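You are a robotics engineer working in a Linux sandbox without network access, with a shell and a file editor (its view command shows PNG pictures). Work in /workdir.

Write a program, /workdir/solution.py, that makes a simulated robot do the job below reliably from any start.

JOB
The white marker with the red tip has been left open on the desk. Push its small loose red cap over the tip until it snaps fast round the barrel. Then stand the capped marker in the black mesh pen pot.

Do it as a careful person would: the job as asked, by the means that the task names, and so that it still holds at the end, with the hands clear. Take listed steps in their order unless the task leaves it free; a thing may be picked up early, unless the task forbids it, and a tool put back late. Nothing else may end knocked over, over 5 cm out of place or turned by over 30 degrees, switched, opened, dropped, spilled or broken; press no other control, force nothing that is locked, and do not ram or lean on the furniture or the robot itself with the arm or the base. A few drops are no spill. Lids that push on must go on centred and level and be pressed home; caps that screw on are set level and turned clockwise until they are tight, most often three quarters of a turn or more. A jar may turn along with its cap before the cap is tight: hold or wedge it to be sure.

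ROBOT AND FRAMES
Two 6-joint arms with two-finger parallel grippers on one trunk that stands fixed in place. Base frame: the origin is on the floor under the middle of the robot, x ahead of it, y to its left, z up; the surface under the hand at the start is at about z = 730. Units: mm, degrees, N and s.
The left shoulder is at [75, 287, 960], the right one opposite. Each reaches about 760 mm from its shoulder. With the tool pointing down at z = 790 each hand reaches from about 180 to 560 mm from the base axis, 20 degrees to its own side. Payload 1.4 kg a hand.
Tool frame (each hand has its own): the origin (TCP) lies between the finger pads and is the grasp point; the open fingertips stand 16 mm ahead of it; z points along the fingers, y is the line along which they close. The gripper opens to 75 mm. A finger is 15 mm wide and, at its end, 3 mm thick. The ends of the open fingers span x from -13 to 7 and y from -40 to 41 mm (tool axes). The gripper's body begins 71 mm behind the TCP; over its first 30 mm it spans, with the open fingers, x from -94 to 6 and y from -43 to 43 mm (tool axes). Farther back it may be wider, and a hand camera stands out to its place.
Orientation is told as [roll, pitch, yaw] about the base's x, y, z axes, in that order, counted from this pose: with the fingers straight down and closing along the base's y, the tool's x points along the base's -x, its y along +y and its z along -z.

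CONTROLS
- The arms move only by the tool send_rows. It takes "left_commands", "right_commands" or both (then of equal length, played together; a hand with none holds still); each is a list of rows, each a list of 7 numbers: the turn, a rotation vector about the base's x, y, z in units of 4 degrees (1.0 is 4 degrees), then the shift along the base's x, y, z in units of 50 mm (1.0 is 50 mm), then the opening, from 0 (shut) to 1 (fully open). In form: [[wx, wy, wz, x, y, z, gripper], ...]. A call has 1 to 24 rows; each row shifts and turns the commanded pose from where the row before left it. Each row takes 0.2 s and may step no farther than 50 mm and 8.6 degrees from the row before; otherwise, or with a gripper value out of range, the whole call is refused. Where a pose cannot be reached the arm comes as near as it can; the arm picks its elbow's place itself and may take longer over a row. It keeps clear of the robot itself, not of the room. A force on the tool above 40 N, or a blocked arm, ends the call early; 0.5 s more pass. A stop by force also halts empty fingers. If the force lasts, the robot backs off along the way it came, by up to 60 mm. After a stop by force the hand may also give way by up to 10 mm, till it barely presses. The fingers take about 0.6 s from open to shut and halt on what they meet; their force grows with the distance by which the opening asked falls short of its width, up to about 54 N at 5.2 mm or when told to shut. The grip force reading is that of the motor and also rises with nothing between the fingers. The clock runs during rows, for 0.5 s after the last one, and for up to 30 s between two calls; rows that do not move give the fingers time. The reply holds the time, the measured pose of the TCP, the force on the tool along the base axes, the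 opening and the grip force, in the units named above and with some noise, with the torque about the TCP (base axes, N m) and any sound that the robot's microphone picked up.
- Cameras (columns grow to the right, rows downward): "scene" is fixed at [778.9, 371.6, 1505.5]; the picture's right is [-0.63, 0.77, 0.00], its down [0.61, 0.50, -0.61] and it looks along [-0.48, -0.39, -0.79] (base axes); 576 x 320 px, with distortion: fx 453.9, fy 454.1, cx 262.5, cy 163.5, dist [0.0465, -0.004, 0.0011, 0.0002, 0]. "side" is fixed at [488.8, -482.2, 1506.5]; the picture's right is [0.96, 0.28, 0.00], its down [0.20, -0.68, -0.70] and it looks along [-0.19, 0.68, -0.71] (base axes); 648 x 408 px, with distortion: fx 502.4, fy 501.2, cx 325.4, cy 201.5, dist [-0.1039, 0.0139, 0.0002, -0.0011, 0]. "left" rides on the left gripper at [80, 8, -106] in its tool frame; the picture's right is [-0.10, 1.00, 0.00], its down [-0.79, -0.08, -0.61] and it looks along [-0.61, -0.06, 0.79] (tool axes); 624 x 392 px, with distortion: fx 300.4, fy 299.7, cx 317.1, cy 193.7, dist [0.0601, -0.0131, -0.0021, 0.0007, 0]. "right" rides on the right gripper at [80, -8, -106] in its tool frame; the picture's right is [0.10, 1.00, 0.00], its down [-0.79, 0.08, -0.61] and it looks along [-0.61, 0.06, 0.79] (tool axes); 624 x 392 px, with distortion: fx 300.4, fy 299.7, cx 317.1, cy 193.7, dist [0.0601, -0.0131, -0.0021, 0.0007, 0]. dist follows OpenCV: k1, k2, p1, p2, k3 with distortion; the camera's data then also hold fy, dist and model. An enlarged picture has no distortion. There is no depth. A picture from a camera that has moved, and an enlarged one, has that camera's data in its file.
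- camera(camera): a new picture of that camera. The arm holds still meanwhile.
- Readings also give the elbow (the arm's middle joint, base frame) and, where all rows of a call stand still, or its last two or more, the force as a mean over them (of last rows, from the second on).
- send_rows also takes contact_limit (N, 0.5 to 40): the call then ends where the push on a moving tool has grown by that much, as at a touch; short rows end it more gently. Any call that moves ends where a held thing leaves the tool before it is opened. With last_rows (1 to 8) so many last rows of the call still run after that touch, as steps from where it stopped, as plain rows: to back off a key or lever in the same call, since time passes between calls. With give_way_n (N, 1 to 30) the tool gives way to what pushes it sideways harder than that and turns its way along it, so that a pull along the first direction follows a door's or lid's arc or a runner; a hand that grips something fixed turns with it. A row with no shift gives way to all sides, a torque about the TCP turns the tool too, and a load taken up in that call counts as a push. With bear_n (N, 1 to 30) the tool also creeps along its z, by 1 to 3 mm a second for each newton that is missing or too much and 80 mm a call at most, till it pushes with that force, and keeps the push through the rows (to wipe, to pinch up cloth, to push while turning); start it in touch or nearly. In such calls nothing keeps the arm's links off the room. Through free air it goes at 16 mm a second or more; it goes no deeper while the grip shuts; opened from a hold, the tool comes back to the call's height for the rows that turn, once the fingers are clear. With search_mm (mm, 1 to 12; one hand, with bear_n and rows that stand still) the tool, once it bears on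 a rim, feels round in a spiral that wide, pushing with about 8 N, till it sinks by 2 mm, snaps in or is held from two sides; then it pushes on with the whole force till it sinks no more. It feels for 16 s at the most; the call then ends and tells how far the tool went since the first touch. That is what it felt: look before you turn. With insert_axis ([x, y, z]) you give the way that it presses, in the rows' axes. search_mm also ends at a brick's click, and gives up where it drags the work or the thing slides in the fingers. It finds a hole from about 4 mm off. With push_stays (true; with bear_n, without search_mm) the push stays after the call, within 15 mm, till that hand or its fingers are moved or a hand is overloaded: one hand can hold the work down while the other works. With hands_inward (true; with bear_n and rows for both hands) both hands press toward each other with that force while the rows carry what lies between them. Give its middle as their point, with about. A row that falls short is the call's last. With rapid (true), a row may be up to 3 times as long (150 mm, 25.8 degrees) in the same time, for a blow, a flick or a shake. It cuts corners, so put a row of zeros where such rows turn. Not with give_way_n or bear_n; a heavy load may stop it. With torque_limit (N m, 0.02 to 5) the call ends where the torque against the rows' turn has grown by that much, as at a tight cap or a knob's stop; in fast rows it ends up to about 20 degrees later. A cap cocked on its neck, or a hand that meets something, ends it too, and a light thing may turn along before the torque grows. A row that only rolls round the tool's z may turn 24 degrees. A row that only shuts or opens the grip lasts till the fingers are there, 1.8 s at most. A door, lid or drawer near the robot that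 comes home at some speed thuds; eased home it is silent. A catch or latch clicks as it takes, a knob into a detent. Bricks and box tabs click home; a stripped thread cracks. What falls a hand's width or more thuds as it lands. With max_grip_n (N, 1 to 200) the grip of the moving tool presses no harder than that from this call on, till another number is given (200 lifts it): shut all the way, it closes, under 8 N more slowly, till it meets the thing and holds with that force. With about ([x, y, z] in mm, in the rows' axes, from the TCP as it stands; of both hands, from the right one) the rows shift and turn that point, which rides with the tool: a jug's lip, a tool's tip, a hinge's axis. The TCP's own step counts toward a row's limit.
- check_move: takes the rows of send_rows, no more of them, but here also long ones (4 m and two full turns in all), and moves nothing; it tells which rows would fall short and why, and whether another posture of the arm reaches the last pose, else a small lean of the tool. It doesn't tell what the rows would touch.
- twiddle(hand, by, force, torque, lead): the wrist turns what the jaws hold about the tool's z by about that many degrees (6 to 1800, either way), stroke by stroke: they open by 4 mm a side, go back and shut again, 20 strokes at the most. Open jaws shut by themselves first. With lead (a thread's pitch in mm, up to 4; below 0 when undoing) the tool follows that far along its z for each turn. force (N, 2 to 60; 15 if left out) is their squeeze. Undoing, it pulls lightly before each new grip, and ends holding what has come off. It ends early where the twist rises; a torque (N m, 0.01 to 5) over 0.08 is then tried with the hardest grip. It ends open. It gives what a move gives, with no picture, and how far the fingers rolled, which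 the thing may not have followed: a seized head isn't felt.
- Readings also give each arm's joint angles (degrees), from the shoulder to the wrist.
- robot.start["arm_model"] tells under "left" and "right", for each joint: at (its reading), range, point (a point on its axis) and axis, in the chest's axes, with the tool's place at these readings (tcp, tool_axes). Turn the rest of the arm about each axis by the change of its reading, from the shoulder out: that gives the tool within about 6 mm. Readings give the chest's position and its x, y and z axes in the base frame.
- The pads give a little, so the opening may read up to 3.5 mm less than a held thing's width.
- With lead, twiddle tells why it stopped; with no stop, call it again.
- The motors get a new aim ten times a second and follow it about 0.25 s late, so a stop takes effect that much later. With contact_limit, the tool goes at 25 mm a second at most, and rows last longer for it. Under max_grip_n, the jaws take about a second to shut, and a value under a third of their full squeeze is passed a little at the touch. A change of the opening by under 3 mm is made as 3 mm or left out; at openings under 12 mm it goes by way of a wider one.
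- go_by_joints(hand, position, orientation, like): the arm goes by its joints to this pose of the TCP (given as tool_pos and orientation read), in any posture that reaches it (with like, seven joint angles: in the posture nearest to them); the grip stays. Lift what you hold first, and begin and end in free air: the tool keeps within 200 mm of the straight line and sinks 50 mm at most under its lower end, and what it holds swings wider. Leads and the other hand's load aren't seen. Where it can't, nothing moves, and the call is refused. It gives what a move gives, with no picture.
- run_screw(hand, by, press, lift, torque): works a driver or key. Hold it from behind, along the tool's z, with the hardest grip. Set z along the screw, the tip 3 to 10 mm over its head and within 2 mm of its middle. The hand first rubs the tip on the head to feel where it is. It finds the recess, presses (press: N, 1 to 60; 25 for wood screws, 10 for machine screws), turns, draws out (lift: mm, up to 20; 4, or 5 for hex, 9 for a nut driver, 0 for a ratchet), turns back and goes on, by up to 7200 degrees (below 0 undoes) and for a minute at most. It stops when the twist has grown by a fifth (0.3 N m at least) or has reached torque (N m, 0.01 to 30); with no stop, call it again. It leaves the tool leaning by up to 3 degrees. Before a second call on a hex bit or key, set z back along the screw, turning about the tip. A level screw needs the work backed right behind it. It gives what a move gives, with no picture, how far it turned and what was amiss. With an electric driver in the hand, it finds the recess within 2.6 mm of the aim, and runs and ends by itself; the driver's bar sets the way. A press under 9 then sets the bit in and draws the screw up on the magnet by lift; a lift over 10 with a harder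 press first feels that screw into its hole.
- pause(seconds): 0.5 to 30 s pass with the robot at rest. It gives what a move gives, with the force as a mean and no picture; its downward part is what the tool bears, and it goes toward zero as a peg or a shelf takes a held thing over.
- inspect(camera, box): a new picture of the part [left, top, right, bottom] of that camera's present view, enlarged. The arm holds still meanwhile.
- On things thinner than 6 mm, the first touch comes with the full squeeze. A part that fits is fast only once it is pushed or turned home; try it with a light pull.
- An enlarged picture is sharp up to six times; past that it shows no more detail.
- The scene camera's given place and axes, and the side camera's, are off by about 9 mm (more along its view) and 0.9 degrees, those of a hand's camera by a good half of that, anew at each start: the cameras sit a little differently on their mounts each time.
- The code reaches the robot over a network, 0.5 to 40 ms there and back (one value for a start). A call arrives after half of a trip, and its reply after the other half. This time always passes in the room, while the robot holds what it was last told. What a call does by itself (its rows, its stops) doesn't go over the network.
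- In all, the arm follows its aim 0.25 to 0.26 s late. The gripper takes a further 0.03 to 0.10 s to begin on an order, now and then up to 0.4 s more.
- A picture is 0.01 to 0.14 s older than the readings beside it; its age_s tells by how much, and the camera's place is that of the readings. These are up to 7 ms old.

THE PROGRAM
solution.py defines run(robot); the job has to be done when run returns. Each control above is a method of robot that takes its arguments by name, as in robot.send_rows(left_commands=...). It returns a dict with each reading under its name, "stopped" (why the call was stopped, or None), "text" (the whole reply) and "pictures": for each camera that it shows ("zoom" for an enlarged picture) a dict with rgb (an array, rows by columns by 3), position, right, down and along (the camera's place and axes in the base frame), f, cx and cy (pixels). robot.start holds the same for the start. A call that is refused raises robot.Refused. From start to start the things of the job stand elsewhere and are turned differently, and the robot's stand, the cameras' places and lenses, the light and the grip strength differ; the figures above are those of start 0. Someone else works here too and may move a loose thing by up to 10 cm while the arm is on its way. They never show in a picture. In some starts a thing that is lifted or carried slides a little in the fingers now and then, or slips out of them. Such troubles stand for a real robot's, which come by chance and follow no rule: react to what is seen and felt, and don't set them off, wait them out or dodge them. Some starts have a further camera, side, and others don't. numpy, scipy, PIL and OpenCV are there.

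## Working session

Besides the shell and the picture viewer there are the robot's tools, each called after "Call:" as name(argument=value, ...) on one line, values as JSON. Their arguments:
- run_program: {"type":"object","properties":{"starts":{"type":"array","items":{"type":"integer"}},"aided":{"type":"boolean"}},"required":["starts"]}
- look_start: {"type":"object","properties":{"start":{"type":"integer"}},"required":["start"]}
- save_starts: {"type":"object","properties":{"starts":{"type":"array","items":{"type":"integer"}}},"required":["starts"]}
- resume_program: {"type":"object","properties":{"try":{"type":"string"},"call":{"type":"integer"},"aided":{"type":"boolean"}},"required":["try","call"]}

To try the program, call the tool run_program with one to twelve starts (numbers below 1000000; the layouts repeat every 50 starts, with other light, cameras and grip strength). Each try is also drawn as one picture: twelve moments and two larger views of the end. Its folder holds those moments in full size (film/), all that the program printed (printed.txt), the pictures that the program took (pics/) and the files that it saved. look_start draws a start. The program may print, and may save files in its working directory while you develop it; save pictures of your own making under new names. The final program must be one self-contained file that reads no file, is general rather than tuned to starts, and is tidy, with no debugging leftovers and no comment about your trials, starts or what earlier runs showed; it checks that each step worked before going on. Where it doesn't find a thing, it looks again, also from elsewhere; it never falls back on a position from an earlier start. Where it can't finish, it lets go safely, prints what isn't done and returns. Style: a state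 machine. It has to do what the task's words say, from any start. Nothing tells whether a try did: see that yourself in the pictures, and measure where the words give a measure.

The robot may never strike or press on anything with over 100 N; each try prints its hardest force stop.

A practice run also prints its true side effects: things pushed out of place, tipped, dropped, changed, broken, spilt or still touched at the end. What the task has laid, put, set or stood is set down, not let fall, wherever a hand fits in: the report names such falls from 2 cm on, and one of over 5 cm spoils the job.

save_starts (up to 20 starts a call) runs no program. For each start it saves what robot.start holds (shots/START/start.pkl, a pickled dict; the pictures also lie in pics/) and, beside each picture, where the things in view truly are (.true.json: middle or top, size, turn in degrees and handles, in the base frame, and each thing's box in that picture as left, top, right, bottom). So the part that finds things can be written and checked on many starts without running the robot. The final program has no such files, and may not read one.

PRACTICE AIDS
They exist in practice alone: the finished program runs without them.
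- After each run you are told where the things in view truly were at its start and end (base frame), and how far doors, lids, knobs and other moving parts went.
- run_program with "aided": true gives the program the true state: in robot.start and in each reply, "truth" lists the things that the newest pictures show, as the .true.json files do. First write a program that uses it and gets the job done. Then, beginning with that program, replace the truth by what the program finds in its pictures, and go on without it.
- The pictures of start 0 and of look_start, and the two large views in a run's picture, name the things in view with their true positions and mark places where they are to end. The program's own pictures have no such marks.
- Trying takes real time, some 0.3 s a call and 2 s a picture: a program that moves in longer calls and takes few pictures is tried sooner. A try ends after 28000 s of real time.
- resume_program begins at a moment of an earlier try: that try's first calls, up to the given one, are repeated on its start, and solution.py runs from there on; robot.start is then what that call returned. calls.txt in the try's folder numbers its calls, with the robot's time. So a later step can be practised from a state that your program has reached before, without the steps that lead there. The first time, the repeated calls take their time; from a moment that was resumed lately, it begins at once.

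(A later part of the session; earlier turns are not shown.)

```bash
cd /workdir && grep -v "^recognise marker" runs/039_start136/log.txt | head -80; ls runs/039_start136 | head -80; head -60 runs/039_start136/calls.txt | cut -c1-220
```

```text
== survey 0.0
calib left [-3.6  0.9  6. ] 0.89
calib right [-5.6 -0.3  9.8] 0.99
recognise cap [ 515. -130.  744.] ['1.00/0.00', '0.73/0.00', '0.82/0.00', '0.10/0.00'] [-0.01 -0.01  1.  ]
hollow 0.76 -0.01
pot side 0.88 [635. 232. 730.] 0.83 [640. 229. 737.] [ 0.01 -0.02  1.  ]
== choose 0.0
== take_cap 0.0
grip 1.0 (array([-0.04, -1.  ,  0.  ]), 20)
sight cap 1.0 0.0 moved [-5.4 -0.5 -1.6] 0.9 in tool [ 22.6   7.7 157.7] [-0.35 -0.   -0.94]
sight cap 0.97 0.0 moved [-2.4  3.3  1.1] 0.4 in tool [21.1  9.5 90.9] [-0.35 -0.01 -0.94]
sight cap 0.98 0.0 moved [-1.4  0.6  0.7] 0.6 in tool [15.6  1.9 45.6] [-0.34  0.01 -0.94]
sight cap 0.98 0.0 moved [-0.3 -0.1  0.3] 0.5 in tool [10.8 -0.1 32.9] [-0.33  0.   -0.94]
gap 17.1 50.0 miss [ 0.3 -0.   0.1] 0.6 F [ 0.35 -0.07  1.55]
held cap 0.96 0.0 moved [ 0.6 -0.   0.3] 0.1 in tool [ 9.8  0.1 28.2] [-0.34 -0.   -0.94]
== choose 19.9
== take_marker 19.9
grip 1.0 (array([-1.  ,  0.02, -0.02]), 0)
sight marker 0.97 0.6 moved [ -1.5 -20.7  -1.5] 4.8 in tool [ -1.4 -21.3 135.6] [ 1.   -0.08 -0.02]
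sight marker 0.92 0.58 moved [-6.3 -1.9  0.7] 1.4 in tool [13.8 -2.8 69.6] [ 1.   -0.01 -0.03]
sight marker 0.91 0.56 moved [-2.9  1.9  0.5] 1.2 in tool [13.5  1.7 28.1] [ 1.   -0.   -0.02]
sight marker 0.91 0.78 moved [-0.1  1.  -0.1] 0.4 in tool [12.   0.9 15.9] [ 1.   -0.    0.01]
gap 17.4 50.4 miss [-1.  -0.2 -1.1] 0.4 F [-1.52  0.69  0.53]
held marker 0.99 0.12 moved [ -5.2   0.2 -13.5] 37.7 in tool [10.7  0.2  3.3] [ 0.79 -0.   -0.61]
held marker 0.94 0.46 moved [ 0. -0. -0.] 0.1 in tool [10.7  0.2  3.3] [ 0.8   0.   -0.61]
laid [486.  30. 750.] [-1.   -0.01 -0.03] 0 [ 6.1 -3.   9.5] [-2.5  0.8  9.8]
SHORT 40 [-17.   7. -36.] [ 38.9  34.3  99.4  19.6 112.1  32.6]
SETBACK the left arm fell short of its aim
== recover 56.0
== choose 58.0
== take_marker 58.0
grip 0.9 (array([-1.  , -0.01, -0.03]), 10)
sight marker 0.96 0.91 moved [13.7  7.2 -2.7] 2.1 in tool [ -8.3  14.3 152. ] [ 0.99  0.01 -0.16]
sight marker 0.95 0.72 moved [-3.1 -0.6 -2. ] 0.9 in tool [14.5 -0.7 72.2] [ 0.98  0.02 -0.17]
sight marker 0.96 0.7 moved [-3.3 -0.8 -0.3] 0.7 in tool [18.9  0.4 28.5] [ 0.98  0.   -0.19]
sight marker 0.96 0.77 moved [-1.6 -0.1  0.9] 0.6 in tool [12.7 -1.3  8.7] [ 0.98  0.   -0.17]
sight marker 0.96 0.72 moved [ 0.4 -0.1  0.6] 0.9 in tool [14.4  0.1 14.2] [ 0.98  0.   -0.19]
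gap 17.1 50.3 miss [0.7 0.8 1.4] 0.1 F [-3.07  1.31  2.07]
SETBACK the marker slipped out of the fingers
== recover 78.3
== choose 80.0
== take_marker 80.0
SETBACK the marker is nowhere to be seen
== recover 94.3
== choose 97.1
== take_marker 97.1
SETBACK the marker is nowhere to be seen
== recover 111.8
== choose 114.2
== take_marker 114.2
SETBACK the marker is nowhere to be seen
== recover 128.4
== give_up 128.4
laid [ 500. -125.  750.] [-0.02 -0.02  1.  ] 0 [ 0.7  0.2 -0.8] [0.6 0.2 4. ]
calls.txt
film
film.png
log.txt
pics
printed.txt
solution.py
v001_search.jpg
v001_search.pkl
v002_search.jpg
v002_search.pkl
v003_pot.jpg
v003_pot.pkl
v004_sight.jpg
v004_sight.pkl
v005_sight.jpg
v005_sight.pkl
v006_sight.jpg
v006_sight.pkl
v007_sight.jpg
v007_sight.pkl
v008_held.jpg
v008_held.pkl
v009_sight.jpg
v009_sight.pkl
v010_sight.jpg
v010_sight.pkl
v011_sight.jpg
v011_sight.pkl
v012_sight.jpg
v012_sight.pkl
v013_held.jpg
v013_held.pkl
v014_held.jpg
v014_held.pkl
v015_sight.jpg
v015_sight.pkl
v016_sight.jpg
v016_sight.pkl
v017_sight.jpg
v017_sight.pkl
v018_sight.jpg
v018_sight.pkl
v019_sight.jpg
v019_sight.pkl
v020_search.jpg
v020_search.pkl
v021_search.jpg
v021_search.pkl
v022_search.jpg
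v022_search.pkl
v023_search.jpg
v023_search.pkl
v024_search.jpg
v024_search.pkl
v025_search.jpg
v025_search.pkl
v026_search.jpg
v026_search.pkl
v027_search.jpg
v027_search.pkl
v028_search.jpg
v028_search.pkl
v029_search.jpg
v029_search.pkl
v030_search.jpg
v030_search.pkl
v031_search.jpg
v031_search.pkl
v032_search.jpg
v032_search.pkl
v033_search.jpg
v033_search.pkl
v034_search.jpg
v034_search.pkl
v035_search.jpg
v035_search.pkl
v036_search.jpg
v036_search.pkl
v037_search.jpg
1 1.2 s inspect
2 1.7 s inspect
3 3.6 s inspect
4 8.9 s send_rows
5 8.9 s inspect
6 11.0 s send_rows
7 11.0 s inspect
8 12.7 s send_rows
9 12.7 s inspect
10 14.1 s send_rows
11 14.1 s inspect
12 15.3 s send_rows
13 16.4 s send_rows
14 19.0 s send_rows
15 19.9 s send_rows
16 19.9 s inspect
17 21.2 s send_rows
18 24.1 s send_rows
19 24.1 s inspect
20 26.0 s send_rows
21 26.0 s inspect
22 27.4 s send_rows
23 28.2 s send_rows
24 28.9 s send_rows
25 29.6 s send_rows
26 30.4 s send_rows
27 30.4 s inspect
28 31.4 s send_rows
29 32.1 s send_rows
30 32.2 s inspect
31 33.2 s send_rows
32 33.9 s send_rows
33 34.7 s send_rows
34 35.6 s send_rows
35 38.1 s send_rows
36 39.0 s send_rows
37 39.0 s inspect
38 40.7 s send_rows
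39 40.7 s inspect
40 45.0 s send_rows
41 46.7 s send_rows
42 48.2 s send_rows
43 49.0 s send_rows
44 49.7 s send_rows
45 50.4 s send_rows
46 51.2 s send_rows
47 52.7 s send_rows
48 53.6 s send_rows
49 56.0 s send_rows
50 56.7 s send_rows
51 58.0 s send_rows
52 59.6 s send_rows
53 59.6 s inspect
54 61.9 s send_rows
55 61.9 s inspect
56 63.4 s send_rows
57 63.4 s inspect
58 64.5 s send_rows
59 65.2 s send_rows
60 65.9 s send_rows
```

```bash
cd /workdir && cat src/f_job.py
```

```text
# --------------------------------------------------------------------- job

class Job:
    """The job as a state machine: each state is a method that returns the next state."""
    MOST_SETBACKS = 14

    def __init__(self, robot):
        self.rig = Rig(robot)
        self.scout = Scout(self.rig)
        self.left, self.right = self.rig.left, self.rig.right
        self.leads = {}           # where things on the desk were last seen, by shape
        self.pot = None           # the middle of the pot's foot, as last seen
        self.pot_known = False
        self.homes = {}           # the things as they were first seen, on patches of the desk that are free
        self.skew = np.eye(4)     # from the left arm's reckoning to the right arm's
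        self.engaged = None       # the marker's axis, while the cap is held at the tip or on it
        self.capped = False
        self.stand = None         # the left tool's pose with the marker on the pot's floor
        self.peek = None          # its pose for looking at the pot, while the marker may be in there
        self.tried_axes, self.tried_lookouts = [], []
        self.setbacks = 0
        self.trouble = ""

    def run(self):
        state = self.survey
        while state:
            note("==", state.__name__, self.rig.reply["t"])  #dbg
            try:
                fault(self, state.__name__)  #dbg
                state = state()
            except (Setback, self.rig.robot.Refused) as setback:
                note("SETBACK", setback)  #dbg
                self.trouble = str(setback)
                self.setbacks += 5 if isinstance(setback, Missing) else 1
                state = self.recover

    # ---- states that steer

    def survey(self):
        rig = self.rig
        pictures = rig.robot.start["pictures"]
        for arm in rig.arms.values():
            rig.calibrate(arm, pictures[arm.name])
        views = {name: rig.view(name, picture) for name, picture in pictures.items()}
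        self.leads = {shape: self.scout.search(shape, views) for shape in (MARKER, CAP, POT)}
        return self.choose

    def choose(self):
        """The next step, from what is done and what the hands hold."""
        if not self.pot_known:
            self.pot, self.pot_known = np.append(self.locate(POT).at(0)[:2], DESK), True
        if not self.capped:
            if not self.right.load:
                return self.take_cap
            return self.line_up if self.left.load else self.take_marker
        if not self.left.load:
            return self.take_capped if self.peek is None else self.check_pot
        by_the_cap = place(inverse(self.left.load.pose), PAD)[2] > 5
        return self.carry_to_pot if by_the_cap else self.turn_round

    def recover(self):
        if self.setbacks > self.MOST_SETBACKS:
            return self.give_up
        self.draw_back()
        return self.choose

    def give_up(self):
        """Put down what is held, and tell what is left to do."""
        for step in (self.draw_back, lambda: self.put_back(self.right), lambda: self.put_back(self.left)):
            try:
                step()
            except (Setback, self.rig.robot.Refused) as setback:
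                print(f"A hand could not be cleared: {setback}")
        undone = "" if self.capped else "the cap is not on the marker, and "
        print(f"Not done: {undone}the marker does not stand in the pot ({self.trouble}).")

    def draw_back(self):
        """Draw the hands apart and up."""
        rig = self.rig
        for arm in rig.arms.values():
            if not arm.load:
                rig.grip(arm, OPENING)
        if self.engaged is not None:
            axis, self.engaged = self.engaged, None
            rig.move(self.right, shifted(self.right.pose, axis * 65), pace=8.0)
        for arm in rig.arms.values():
            rig.rise(arm)

    # ---- taking and laying down

    def take_cap(self):
        return self.fetch(self.right, CAP)

    def take_marker(self):
        return self.fetch(self.left, MARKER)

    def take_capped(self):
        return self.fetch(self.left, CAPPED)

    def turn_round(self):
        """Lay the capped marker down so that the same hand can take it by the cap."""
        self.lay_down(self.left)
        return self.choose

    def locate(self, shape):
        body = self.leads.pop(shape, None) or self.scout.find(shape)
        self.homes.setdefault(shape, body)
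        return body

    def tell_ends(self, cap):
        """A lying cap as the right camera shows it from one end, which tells its mouth from its top."""
        rig, right = self.rig, self.right
        grip = best_grip(right, cap, handling_grips(cap, leans=(30, 15, 5)), self.pot)[1]
        rig.travel(right, right.within_limits(grip.hover(cap, 70)))
        cap = self.scout.search(CAP, {"right": rig.look("right")})
        if cap is None:
            raise Setback("the cap is no longer where it was seen")
        return cap

    def fetch(self, arm, shape):
        """Take a thing in a working grip; if it lies awkwardly for that, first move it."""
        body = self.locate(shape)
        if shape is CAP and not body.standing:
            body = self.tell_ends(body)
        rating, grip = best_grip(arm, body, working_grips(body), self.pot)
        note("grip", round(rating, 2), grip and (grip.side.round(2), grip.lean))  #dbg
        if rating > 0:
            self.take(arm, body, grip)
            if shape is not CAPPED:
                self.check_grip(arm)
            return self.choose
        for helper in (arm, self.rig.other(arm)):
            rating, grip = best_grip(helper, body, handling_grips(body), self.pot)
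            if rating > 0:
                self.put_back(helper)
                self.take(helper, body, grip)
                self.lay_down(helper)
                self.setbacks += 1
                return self.choose
        raise Missing(f"the {shape.name} lies where no hand can take it")

    def take(self, arm, body, grip):
        """Take a thing from the desk, looking at it anew at every stage of the way down."""
        rig = self.rig
        arm.opening = OPENING / 75
        rig.travel(arm, grip.hover(body, 120), then=[grip.hover(body, 60), grip.tool(body)])
        if not arm.calibrated:
            rig.calibrate(arm, rig.look(arm.name).picture)
        for height, reach in ((120, 45), (60, 20), (20, 12), (6, 8), (6, 6), (6, 6)):
            if height < 120:
                rig.move(arm, grip.hover(body, height), within=None if height > 30 else 1.5)
            seen = self.scout.sight(arm, body, reach)
            if seen is None:
                raise Setback(f"the {body.shape.name} is no longer where it was seen")
            body = seen
            rig.make_way(rig.other(arm), [grip.hover(body, 60), grip.tool(body)])
            if height < 10 and distance(arm.pose, grip.hover(body, height)) < 2.5:
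                break
        rig.move(arm, grip.tool(body), pace=6.0, within=2.0, corrections=3)
        miss = place(inverse(arm.pose), grip.tool(body)[:3, 3])  #dbg
        rig.grip(arm, 0)
        note("gap", arm.gap, rig.reply[arm.name + "_finger_force"], "miss", miss.round(1), round(twist(arm.pose, grip.tool(body)), 1), "F", arm.force)  #dbg
        if not 14 < arm.gap < 24:
            raise Setback(f"the fingers missed the {body.shape.name}")
        load = body.moved(inverse(arm.pose))
        arm.load = arm.taken = load.shifted(-Y_AXIS * load.at(grip.station)[1])
        arm.source = arm.pose
        rig.rise(arm)

    def check_grip(self, arm):
        """Measure a held part anew; if it has slid far in the fingers, put it back to be taken again."""
        self.scout.check_load(arm)
        if arm.has_slid():
            name = arm.load.shape.name
            self.draw_back()
            self.put_back(arm)
            raise Setback(f"the {name} slid in the fingers")

    def set_down(self, arm, tool):
        """Lower a load until the desk bears it, and let go."""
        rig = self.rig
        first, last = leaning_less(arm.load, tool)
        rig.travel(arm, shifted(first, UP * 55), then=[first, last])
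        with contextlib.suppress(Blocked):
            rig.move(arm, shifted(first, UP * 10), within=2.5)
            rig.move(arm, shifted(last, -UP * 3), pace=5.0)
        note("laid", arm.held().centre.round(), arm.held().axis.round(2), round(distance(first, last)), (arm.pose - last)[:3, 3].round(1), arm.force)  #dbg
        self.leads[arm.load.shape], arm.load = arm.load.moved(arm.pose @ inverse(last) @ tool), None
        rig.grip(arm, OPENING)
        rig.rise(arm)

    def put_back(self, arm):
        """Free a hand: stand its load where it stood, or lay it down."""
        if not arm.load:
            return
        rested = arm.taken.moved(arm.source)
        if rested.standing:
            self.set_down(arm, holding(arm.load, rested.centre, rested.axis, arm.source[:3, 1]))
        else:
            self.lay_down(arm)

    def lay_down(self, arm):
        """Lay a load on a free patch of the desk, turned to suit the hand that works with it."""
        self.scout.check_load(arm)
        taker, home = (self.right, CAP) if arm.load.shape is CAP else (self.left, MARKER)
        rested = arm.taken.moved(arm.source)
        height = rested.centre[2] - (CAP_LENGTH / 2 - RADIUS) * rested.standing
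        self.set_down(arm, laying(arm, taker, self.homes[home], height, self.pot))

    # ---- capping

    def line_up(self):
        """Bring the cap's mouth just in front of the tip."""
        rig, left, right = self.rig, self.left, self.right
        tool_left, tool_right = meeting(left, right, self.homes[MARKER].centre, self.pot, self.tried_axes)
        if tool_left is None or len(self.tried_axes) == 3:
            self.tried_axes = []
            self.put_back(left)
            self.put_back(right)
            raise Setback("the parts would not go together as the hands held them")
        axis = left.load.moved(tool_left).axis
        self.tried_axes.append(axis)
        rig.travel(right, shifted(tool_right, axis * RUN_UP))
        rig.travel(left, tool_left, within=5.0)
        self.check_grip(left)
        self.engaged = axis
        rig.move(right, right.within_limits(standing_off(tool_right, axis)), within=4.0)
        self.check_grip(right)
        marker = self.scout.sight(right, left.held(), 30)
        if marker is None:
            raise Setback("the tip was not seen in front of the cap")
        self.skew = marker.pose @ inverse(left.held().pose)
        for gap, tolerance in ((42, 0.0), (36, 1.5), (36, 1.8), (36, 2.2), (36, 2.6), (36, 3.0)):
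            self.bring_cap(gap)
            pair = self.scout.sight_joint(left.held((4.0, 4.0)).moved(self.skew))
            if pair:
                marker, cap = pair
                right.load, self.skew = cap.moved(inverse(right.pose)), marker.pose @ inverse(left.held().pose)
                if np.hypot(*self.cap_offset()[:2]) < tolerance:
                    return self.slide_on
            elif tolerance:
                raise Setback("the tip and the cap were not seen together")
        raise Setback("the cap would not line up with the tip")

    def slide_on(self):
        for gap, corrections in ((31, 3), (25, 2), (18, 1), (10, 0), (0, 0)):
            self.bring_cap(gap, corrections)
            if self.cap_offset()[2] > gap + 8:
                raise Setback("the cap caught on the tip")
        return self.press_home

    def press_home(self):
        """Press harder until the cap snaps on, then try it with a light pull."""
        rig, left, right = self.rig, self.left, self.right
        joint, rest = left.held(), {left: left.pose, right: right.pose}

        def ramp(start, end):
            forces = [*np.linspace(start, end, 2 + int(abs(end - start) / 2)), end, end]
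            rig.play({arm: [arm.pressing(tool, joint.at(0), joint.axis * force * arm.side) for force in forces]
                      for arm, tool in rest.items()})
            note("ramp", end, self.cap_offset().round(1), "moved", [((a.pose - t)[:3, 3] @ joint.pose[:3, :3]).round(1).tolist() for a, t in rest.items()], [round(twist(a.pose, t), 1) for a, t in rest.items()], "F", [round(a.force @ joint.axis, 1) for a in rest], rig.sounds)  #dbg
            return end

        rig.sounds, force = "", 0.0
        while "snap" not in rig.sounds and force < 22:
            force = ramp(force, max(7.0, force + 3))
        ramp(force, 0.0)
        seated = self.cap_offset()[2]
        ramp(0.0, -3.0)
        given = self.cap_offset()[2] - seated
        ramp(-3.0, 0.0)
        if "snap" not in rig.sounds.rpartition("pop")[2] or seated > 6 or given > 7:
            raise Setback("the cap did not snap fast")
        return self.let_go_cap

    def let_go_cap(self):
        rig, left, right = self.rig, self.left, self.right
        cap = right.held()
        clip = inverse(self.skew @ left.pose)[:3, :3] @ cap.pose[:3, 1]
        left.load = Body(CAPPED, pose(left.load.at(0), frame(left.load.axis, clip)))
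        right.load, self.capped, self.engaged = None, True, None
        rig.grip(right, OPENING)
        rig.move(right, shifted(right.pose, cap.axis * 70))
        return self.choose

    def cap_offset(self):
        """The cap's mouth in the marker's frame."""
        return place(inverse(self.skew @ self.left.held().pose), self.right.held().at(0))

    def bring_cap(self, gap, corrections=4):
        """Put the cap on the marker's axis, its mouth a gap from the shoulder."""
        marker, cap = self.left.held().moved(self.skew), self.right.held()
        rotation = turn(np.degrees(np.cross(cap.axis, marker.axis)))
        goal = swing(cap.at(0), rotation, marker.at(gap) - cap.at(0)) @ self.right.pose
        self.rig.move(self.right, goal, pace=6.0, within=1.2, corrections=corrections)
        note("bring", gap, self.cap_offset().round(1), self.right.force, self.left.force)  #dbg

    # ---- standing it in the pot

    def carry_to_pot(self):
        """Hold the marker upright over the pot.

        The left camera measures the pot on the way but cannot see it from there, so the other
        cameras watch that the pot stays where it is and that the marker hangs over its middle.
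        """
        rig, scout, left, right = self.rig, self.scout, self.left, self.right
        above = UP * (POT_HEIGHT + 18)
        scout.check_load(left)
        stand = standing_in(left, self.pot)
        self.peek = peeking(left, self.pot, stand, self.tried_lookouts)
        swept = np.vstack([left.balls(p) for p in (*left.route(self.peek), shifted(stand, above), stand)])
        watch = watching(right, self.pot, swept, self.tried_lookouts)
        self.tried_lookouts += [self.peek, watch]
        right.opening = 1.0
        rig.travel(right, watch)
        rig.travel(left, self.peek)
        pots = {name: pot for name in ("right", "left", *rig.fixed) if (pot := scout.sight_pot(name, self.pot))}
        if "right" not in pots or "left" not in pots:
            self.pot_known = False
            raise Setback("the pot is no longer where it was seen")
        mouth = pots.pop("left").at(POT_HEIGHT)
        self.pot = np.append(mouth[:2], DESK)
        stand = standing_in(left, mouth - UP * POT_HEIGHT)
        stood = left.load.moved(stand)
        rig.travel(left, shifted(stand, above + UP * 10))
        for _ in range(4):
            scout.check_load(left)
            stand = holding(left.load, stood.centre, stood.axis, stand[:3, 1])
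            note("standing", left.solve(stand).round(), left.load.moved(stand).axis.round(2))  #dbg
            rig.move(left, shifted(stand, above), pace=10.0, within=2.5)
            offset = scout.sight_over_pot(pots, left.held().shifted(-mouth))
            note("offset", offset.round(1))  #dbg
            if "truth" in rig.robot.start: note("TRUE", [(t["name"], t["centre"], t.get("tilt")) for t in rig.robot.camera(camera="right")["truth"] if t["name"] in ("marker", "marker cap", "pen pot")])  #dbg
            self.stand, stood, mouth = shifted(stand, -offset), stood.shifted(-offset), mouth - offset
            if np.linalg.norm(offset) < 8:
                return self.lower
        raise Setback("the marker would not line up with the pot")

    def lower(self):
        """Lower the marker until the pot's floor bears it, and let go."""
        rig, left = self.rig, self.left
        for height in (80, 45, 14):
            rig.move(left, shifted(self.stand, UP * height), pace=10.0, within=4.0)
        stalls = 0
        for _ in range(9):
            before = left.pose[2, 3]
            rig.move(left, shifted(left.pose, -UP * 4), pace=5.0)
            note("low", (left.pose - self.stand)[:3, 3].round(1), left.force)  #dbg
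            stalls = stalls + 1 if before - left.pose[2, 3] < 1.5 else 0
            if stalls == 2:
                break
        if "truth" in rig.robot.start: note("TRUE", [(t["name"], t["centre"], t.get("tilt")) for t in rig.robot.camera(camera="right")["truth"] if t["name"] in ("marker", "marker cap", "pen pot")])  #dbg
        left.load = None
        rig.grip(left, OPENING)
        rig.move(left, shifted(left.pose, UP * 20 - left.pose[:3, 2] * 75), pace=10.0)
        return self.check_pot

    def check_pot(self):
        """Take the hand away and look whether the marker stands in the pot; in doubt, also from above."""
        rig, left = self.rig, self.left
        for lookout in (self.peek, left.within_limits(viewpoint(left, self.pot, 160, 350, 0, 0, 8))):
            rig.travel(left, lookout)
            if any(self.scout.stands_in_pot(name, self.pot) for name in ("left", "right", *rig.fixed)):
                print("Done: the capped marker stands in the pot.")
                return None
        self.peek = None
        raise Setback("the marker was not seen standing in the pot")


def run(robot):
    Job(robot).run()
```

```bash
cd /workdir && cat src/d_plan.py src/e_scout.py
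```

```text
# ---------------------------------------------------------------- planning

DIP = 6.5                         # how far the fingertips reach below a lying thing's axis
OPENING = 40.0                    # gap of the fingers round a thing they do not hold
MOST_LEAN = 38.0                  # of the fingers, with their tips at the desk
RUN_UP = 110.0                    # how far from the marker's shoulder the cap starts


@dataclass(frozen=True, eq=False)
class Grip:
    """A way to take a thing that rests on the desk."""
    station: float                # where the pads meet it, along its axis
    side: np.ndarray              # level direction from the thing to the hand's camera
    lean: float                   # how far the fingers point away from that side
    appeal: float = 1.0           # how well it suits the next step

    def tool(self, body):
        sin, cos = math.sin(math.radians(self.lean)), math.cos(math.radians(self.lean))
        if body.standing:
            up = body.axis * np.sign(body.axis[2])
            side, depth = unit(across(self.side, up)), 0.0
        else:
            up, side = unit(across(UP, body.axis)), body.axis * np.sign(body.axis @ self.side)
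            depth = (((FINGER[:, 0] - PAD[0]) * sin + FINGER[:, 2] * cos).max() - DIP) / cos
        axes = frame(-up * cos - side * sin, np.cross(side, up))
        return pose(body.at(self.station) - axes @ (PAD[0], 0, depth), axes)

    def hover(self, body, height):
        """The tool above its grip, drawn back as far as the camera needs to see the thing well."""
        tool = shifted(self.tool(body), UP * height)
        off_centre = place(inverse(tool), body.middle)[0] - 10
        return shifted(tool, unit(across(self.side, UP)) * max(0.0, off_centre) * height / 120)


def comfort(arm, tool, pot):
    """Room of a tool pose to the joints' limits, the beam, the desk and the pot: 1 is ample, below 0 too little."""
    ease = arm.ease(tool)
    if ease < 5:
        return (ease - 5) / 15 - 3 * (ease < 0)
    hand, links = hand_balls(tool), arm.link_balls(tool)
    rooms = [1.0, (ease - 5) / 15, room_to_beam(hand) / 25, (room_to_desk(links) - 50) / 25]
    if pot is not None:
        rooms.append((room_to_pot(np.vstack([hand, links]), pot) - 10) / 30)
    return min(rooms) - sum(distance(tool, other) < 70 and twist(tool, other) < 8 for other in arm.missed)


def working_grips(body):
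    """The grips from which the job can go on, the preferred ones first."""
    if body.shape is MARKER:
        leans = {0: 1.0, -10: 1.0, 10: 0.9, -20: 0.9, -30: 0.8, 15: 0.5}
        return [Grip(-15.5, body.axis, lean, appeal) for lean, appeal in leans.items()]
    if body.shape is CAPPED:
        leans = {-20: 1.0, -30: 0.9, -10: 0.6, 0: 0.3}
        return [Grip(25, -body.axis, lean, appeal) for lean, appeal in leans.items()]
    if not body.standing:
        return [Grip(26, -body.axis, lean) for lean in (-35, -30)]
    if body.axis[2] < 0:
        return []
    clip = angle_about(UP, X_AXIS, body.pose[:3, 0])
    return [Grip(30, heading(clip + half + off), lean)
            for off in (0, -15, 15, -30, 30, -90, 90) for lean in (20, 30, 10) for half in (0, 180)]


def handling_grips(body, leans=(0, 15, -15, 30, -30)):
    """Grips that are good enough to move a thing elsewhere."""
    if body.standing:
        return [Grip(20 + 10 * body.axis[2], heading(a), 25) for a in range(0, 360, 20)]
    station = {MARKER: -35, CAP: 20, CAPPED: -27}[body.shape]
    return [Grip(station, body.axis * end, lean) for lean in leans for end in (1, -1)]


def best_grip(arm, body, grips, pot):
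    """The most comfortable of some grips, as (comfort, grip)."""
    def rate(grip):
        return grip.appeal * min(comfort(arm, grip.tool(body), pot), comfort(arm, grip.hover(body, 120), pot))
    return max(((rate(grip), grip) for grip in grips), key=lambda entry: entry[0], default=(-1.0, None))


def meeting(left, right, home, pot, shunned):
    """Tool poses of both hands with the cap home on the marker, where the cameras look from two sides."""
    def ways(arm, spot, push, axis):
        for roll in range(0, 360, 15):
            tool = pose(spot, turn(axis * roll) @ frame(axis, UP)) @ inverse(arm.load.pose)
            rating = comfort(arm, tool, pot)
            if rating > 0 and arm is right:
                rating = min(rating, comfort(arm, shifted(tool, axis * RUN_UP), pot))
            if rating > 0 and arm.lowest(tool) > DESK + 80:
                pressed = arm.pressing(tool, spot, axis * push)
                rating = min(rating, (arm.ease(pressed) - 3) / 10)
                eye = unit(across(place(tool, arm.camera[:3, 3]) - spot, axis))
                if rating > 0:
                    yield rating, tool, eye, arm.balls(tool), arm.balls(pressed)

    best = (0.0, None, None)
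    for offset in ((50, -15, 125), (50, -15, 150), (0, -40, 150), (60, -70, 170)):
        spot = np.append(home[:2], DESK) + offset
        for azimuth, elevation in itertools.product(range(165, 300, 15), (30, 15, 45)):
            axis = heading(azimuth, elevation)
            lefts = list(ways(left, spot, 15.0, axis))
            appeal = 0.4 ** sum(angle_between(axis, other) < 25 for other in shunned)
            for a, b in itertools.product(lefts, ways(right, spot, -15.0, axis) if lefts else ()):
                rating = appeal * min(a[0], b[0]) * (1 - (a[2] @ b[2]) ** 2)
                if rating > best[0]:
                    rating *= min(1.0, (room_between(a[3], b[3]) - 10) / 20, (room_between(a[4], b[4]) + 20) / 25)
                    best = max(best, (rating, a[1], b[1]), key=lambda entry: entry[0])
        if best[0] > 0.75:
            break
    note("meeting", round(best[0], 2), spot.round(), None if best[1] is None else ((best[1] @ left.load.pose)[:3, 2].round(2), left.solve(best[1]).round(), right.solve(best[2]).round(), round(room_between(left.balls(best[1]), right.balls(best[2])))))  #dbg
    return best[1:]


def standing_off(tool, axis):
    """The right tool's pose for a first look at the tip; aside, too, if the cap points out of the camera's view."""
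    aside = across(-tool[:3, 2], axis)
    return shifted(tool, axis * 75 + aside * 200 * max(0.0, np.linalg.norm(aside) - 0.5))


def holding(load, centre, axis, closing):
    """The tool pose that gives a load's centre and axis, with the fingers closing along a direction."""
    axes = frame(axis, closing) @ frame(load.axis, Y_AXIS).T
    return pose(centre - axes @ load.centre, axes)


def leaning_less(load, tool):
    """Two tool poses that set a load down as the given one would, but leave the hand room above the desk.

    If the load is then tilted, the first puts its low end on the desk and the second swivels it flat between the pads.
    """
    lean = angle_about(tool[:3, 1], -UP, tool[:3, 2])
    last = swing(place(tool, PAD), turn(tool[:3, 1] * (np.clip(lean, -MOST_LEAN, MOST_LEAN) - lean))) @ tool
    points = place(load.pose, load.shape.points())
    low = points[place(last, points)[:, 2].argmin()]
    return shifted(last, place(tool, low) - place(last, low)), last


def laying(arm, taker, home, height, pot):
    """The tool pose that lays a load where a thing first was, so that it is then easy to take in a working grip.

    What is round may roll, so it goes as far in from the desk's near edge as that thing reached.
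    """
    def option(inward, away, azimuth):
        spot = home.centre + across(home.axis, UP) * math.copysign(inward, home.axis[0])
        spot = np.append(spot[:2] + unit(spot[:2] - pot[:2]) * away, height)
        tool = holding(arm.load, spot, heading(azimuth), heading(azimuth - math.copysign(90, arm.load.axis[0])))
        laid = arm.load.moved(tool)
        beside_pot = np.linalg.norm(place(laid.pose, laid.shape.points())[:, :2] - pot[:2], axis=1).min()
        rating = min(comfort(arm, leaning_less(arm.load, tool)[1], pot), comfort(arm, shifted(tool, UP * 110), pot),
                     (beside_pot - POT_RADIUS - 20) / 20)
        if rating > 0:
            rating = min(rating, max(0.0, best_grip(taker, laid, working_grips(laid), pot)[0]))
        return rating * (1 + (spot[0] - home.centre[0]) / 150 - away / 600 - laid.axis[0] / 20), tool

    options = itertools.product((0, 30, 55), (0, 30), range(0, 360, 5))
    return max((option(*triple) for triple in options), key=lambda entry: entry[0])[1]


def standing_in(arm, pot):
    """The tool pose that stands the held marker on the pot's floor."""
    def option(slant, swerve):
        azimuth = arm.bearing(pot) + swerve
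        axis = heading(azimuth, 90 - slant)
        centre = pot + UP * (POT_FLOOR + 35) + axis * ((BARREL_LENGTH + CAP_LENGTH) / 2 - 35)
        tool = holding(arm.load, centre, axis, heading(azimuth + 90))
        rating = min(comfort(arm, shifted(tool, UP * lift), None) for lift in (0, POT_HEIGHT + 30))
        rating = min(rating, room_to_desk(hand_balls(tool)) / 40)
        return rating - abs(slant) / 40 - abs(arm.solve(tool)[4] - 90) / 100, tool

    options = itertools.product((0, 5, -5, 10, -10), (0, 10, -10, 20, -20, 30, -30, 45, -45))
    rating, tool = max((option(*pair) for pair in options), key=lambda entry: entry[0])
    if rating < -0.4:
        raise Missing("the pot is out of reach")
    return tool


def viewpoint(arm, pot, reach, height, swerve, pan, pitch):
    """The tool pose whose camera is at a reach and height from the pot and looks past it by pan and pitch."""
    azimuth = arm.bearing(pot) + swerve
    eye = pot + UP * height - heading(azimuth) * reach
    along = heading(azimuth + pan, pitch - math.degrees(math.atan2(height - POT_HEIGHT / 2, reach)))
    return pose(eye, frame(along, UP)) @ inverse(arm.camera)


def peeking(arm, pot, upright, shunned):
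    """A tool pose, turned little from the upright one, whose camera sees the pot beside the held marker."""
    def option(reach, height, pan):
        tool = viewpoint(arm, pot, reach, height, -pan, pan, 14)
        rating = min(comfort(arm, tool, None), (arm.lowest(tool) - CLEAR + 15) / 10)
        tried = sum(distance(tool, other) < 50 for other in shunned)
        return rating - twist(tool, upright) / 100 - reach / 1000 - pan / 200 - 0.3 * tried, tool

    options = itertools.product((170, 210, 250, 290, 340), (260, 290, 320), (22, -22))
    return max((option(*triple) for triple in options), key=lambda entry: entry[0])[1]


def watching(arm, pot, clear_of, shunned):
    """A tool pose, clear of some balls, whose camera sees the pot between the fingers."""
    def option(reach, height, swerve):
        tool = viewpoint(arm, pot, reach, height, swerve, 0, 8)
        rating = min(comfort(arm, tool, None), (arm.lowest(tool) - CLEAR) / 10,
                     (room_between(arm.balls(tool), clear_of) - 25) / 25)
        tried = sum(distance(tool, other) < 80 for other in shunned)
        return rating - reach / 1000 - abs(height / reach - 0.9) - abs(swerve - 15) / 300 - 0.5 * tried, tool

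    options = itertools.product((280, 340, 400, 470, 550), (280, 330, 380, 430), (15, 0, 30, -15))
    return max((option(*triple) for triple in options), key=lambda entry: entry[0])[1]
# ----------------------------------------------------------------- finding

class Scout:
    """Finds and measures things through the cameras."""
    LOOKOUTS = ((290, 130, 1000), (400, 250, 980), (240, 330, 1020))

    def __init__(self, rig):
        self.rig = rig

    def search(self, shape, views):
        """A shape resting on the desk, from plain views and close looks at the likeliest spots; or None."""
        if shape is POT:
            return self.search_pot(views)
        leads = [(guesses(view, shape, spot, 8)[0][0], name, spot)
                 for name, view in views.items() for spot in red_spots(view)]
        for match, name, spot in sorted(leads, key=lambda lead: -lead[0])[:8]:
            view = self.rig.look_closely(name, spot, 45 if shape is CAP else 90) if match > 0.35 else None
            body = view and recognise(view, shape, spot)
            show("search", view, [body])  #dbg
            if body:
                return body
        return None

    def search_pot(self, views, near=None):
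        """The pot, anywhere or near a place; or None."""
        leads = [(match, name, spot) for name, view in views.items()
                 for error in ((0, -18, 18, -36, 36) if name in self.rig.arms else (0,))
                 for match, spot in pot_spots(view, DESK + error)
                 if near is None or np.linalg.norm(spot - near) < 160]
        for match, name, spot in sorted(leads, key=lambda lead: -lead[0])[:4]:
            pot = Body(POT, pose(spot, np.eye(3)), (25.0, 3.0))
            view = self.rig.look_closely(name, place(pot.pose, POT.points()), 30)
            if view:
                pot = settle_pot(view, pot)
                show("pot", view, [pot])  #dbg
                note("pot", name, round(match, 2), spot.round(), round(pot.fit, 2), pot.at(0).round(), pot.axis.round(2))  #dbg
                if pot.fit > 0.55 and abs(pot.at(0)[2] - DESK) < 55 and angle_between(pot.axis, UP) < 12:
                    return pot
        return None

    def sight_pot(self, name, near):
        return self.search_pot({name: self.rig.look(name)}, near)

    def sight_over_pot(self, pots, marker):
        """How far the end of the hanging marker is from its reckoned place over the pot.

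        pots tells how cameras that have not moved since saw the pot; the marker is given from the pot's mouth.
        """
        normal, pull = 0.05 * np.eye(3), np.zeros(3)
        for name, pot in pots.items():
            hanging = marker.shifted(pot.at(POT_HEIGHT))
            view = self.rig.look_closely(name, np.vstack([place(pot.pose, POT.points()), hanging.at(0)]), 20)
            if name == "right" and not (view and has_stayed(view, pot)):
                raise Setback("the pot has moved")
            if view:
                match, side, shift = barrel_offset(view, hanging)
                show("over", view, [pot, hanging.shifted(side * shift)])  #dbg
                note("over", round(match, 2), shift, name, side.round(2))  #dbg
                if match > 0.62:
                    normal, pull = normal + np.outer(side, side), pull + side * shift
        return np.linalg.solve(normal, pull)

    def find(self, shape):
        """Search through all cameras as they stand, then with the empty hands at other places."""
        rig = self.rig
        for lookout in (None, *self.LOOKOUTS):
            for arm in rig.arms.values():
                if lookout and not arm.load:
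                    rig.travel(arm, arm.reaching(np.array(lookout) * (1, arm.side, 1)))
            body = self.search(shape, {name: rig.look(name) for name in rig.lenses})
            if body:
                return body
        raise Missing(f"the {shape.name} is nowhere to be seen")

    def sight(self, arm, body, reach):
        """Where a thing is, from a close view of where it is thought to be; None if it is not there."""
        points = np.vstack([place(body.pose, body.shape.points(RED)), body.at(0 if body.shape is CAP else -20)])
        view = self.rig.look_closely(arm.name, points, reach + 10)
        if view is None:
            return None
        candidates = [body.shifted(0.0, (reach / 2, 3.0))]
        for room in (reach / 4, reach / 2, reach):
            slid = candidates[0].shifted(0.0)
            slide(view, slid, room)
            if all(distance(slid.pose, other.pose) > 1 for other in candidates):
                candidates.append(slid)
        seen = max((settle_on(view, guess) for guess in candidates), key=lambda guess: guess.merit)
        show("sight", view, [seen])  #dbg
        note("sight", body.shape.name, round(seen.fit, 2), round(seen.barrel_fit, 2), "moved", (seen.middle - body.middle).round(1), round(angle_between(seen.axis, body.axis), 1), "in tool", place(inverse(arm.pose), seen.pose[:3, 3]).round(1), (arm.pose[:3, :3].T @ seen.axis).round(2))  #dbg
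        return seen if seen.fit > 0.6 and angle_between(seen.axis, body.axis) < 15 else None

    def check_load(self, arm):
        """Measure anew how a held thing sits in the fingers."""
        held = arm.held()
        view = self.rig.look_closely(arm.name, place(held.pose, held.shape.points(RED)), 25)
        seen = settle_held(view, held, arm.pose)
        show("held", view, [seen])  #dbg
        note("held", held.shape.name, round(seen.fit, 2), round(seen.barrel_fit, 2), "moved", ((seen.middle - held.middle) @ arm.pose[:3, :3]).round(1), round(angle_between(seen.axis, held.axis), 1), "in tool", place(inverse(arm.pose), seen.pose[:3, 3]).round(1), (arm.pose[:3, :3].T @ seen.axis).round(2))  #dbg
        if seen.fit > 0.6:
            arm.load = seen.moved(inverse(arm.pose))

    def sight_joint(self, marker):
        """The held marker and cap, as the right arm reckons, from the cameras of both hands; or None."""
        rig, left, right = self.rig, self.rig.left, self.rig.right
        own, cap = left.held((3.0, 2.0)), right.held()
        near = rig.look_closely("right", np.vstack([marker.at(-25), cap.at(CAP_LENGTH)]), 20)
        far = rig.look_closely("left", np.vstack([own.at(-15), own.at(55)]), 20)
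        if near is None or far is None:
            return None
        track([far], [own])
        left.load = own.moved(inverse(left.pose))
        track([near], [marker, cap])
        note("  single", place(inverse(marker.pose), cap.at(0)).round(1), round(angle_between(marker.axis, cap.axis), 1), round(marker.fit, 2), round(cap.fit, 2), "own", round(own.fit, 2), left.load.at(0).round(1))  #dbg
        tries = []
        for error in (0, -6, 6, -12, 12, -18, 18, -24, 24):
            pair = [marker.shifted(unit(marker.middle - near.eye) * error), cap.shifted(0.0)]
            views = [near, far.seen_from(pair[0].pose @ inverse(own.pose) @ far.camera)]
            views[1].mask_fingers(right.pose, right.gap)
            track(views, pair)
            pair[1] = with_best_clip(views[1], pair[1])
            track(views, pair, (6, 4, 3, 2, 2))
            tries.append((min(body.fit for body in pair), pair))
            if tries[-1][0] >= max(t[0] for t in tries): best_views = views  #dbg
            if tries[-1][0] > 0.8:
                break
        fit, pair = max(tries, key=lambda entry: entry[0])
        for view in best_views: show("joint", view, pair)  #dbg
        note("joint", place(inverse(pair[0].pose), pair[1].at(0)).round(1), round(angle_between(pair[0].axis, pair[1].axis), 1), [round(t[0], 2) for t in tries])  #dbg
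        return pair if fit > 0.5 else None

    def stands_in_pot(self, name, near):
        """Whether a camera shows the pot with the cap above its rim, upright or leaning."""
        pot = self.sight_pot(name, near)
        if pot is None:
            return False
        upright = shifted(pot.pose, pot.axis * (POT_FLOOR + BARREL_LENGTH))
        view = self.rig.look_closely(name, place(upright, CAP.middle), 70)
        if view is None:
            return False
        leanings = [np.zeros(3), *(heading(a) * lean for a in range(0, 360, 45) for lean in (14, 28))]
        caps = [Body(CAP, swing(pot.at(35), turn(lean)) @ upright, (10.0, 6.0)) for lean in leanings]
        matches = [slide(view, cap, 25) for cap in caps]
        cap = max((settle_on(view, caps[k]) for k in np.argsort(matches)[-4:]), key=lambda cap: cap.fit)
        offset = place(inverse(pot.pose), cap.middle)
        show("inpot", view, [cap])  #dbg
        note("in pot", name, round(cap.fit, 2), offset.round(), round(angle_between(cap.axis, UP)))  #dbg
        return cap.fit > 0.8 and np.hypot(*offset[:2]) < 55 and 100 < offset[2] < 130
```

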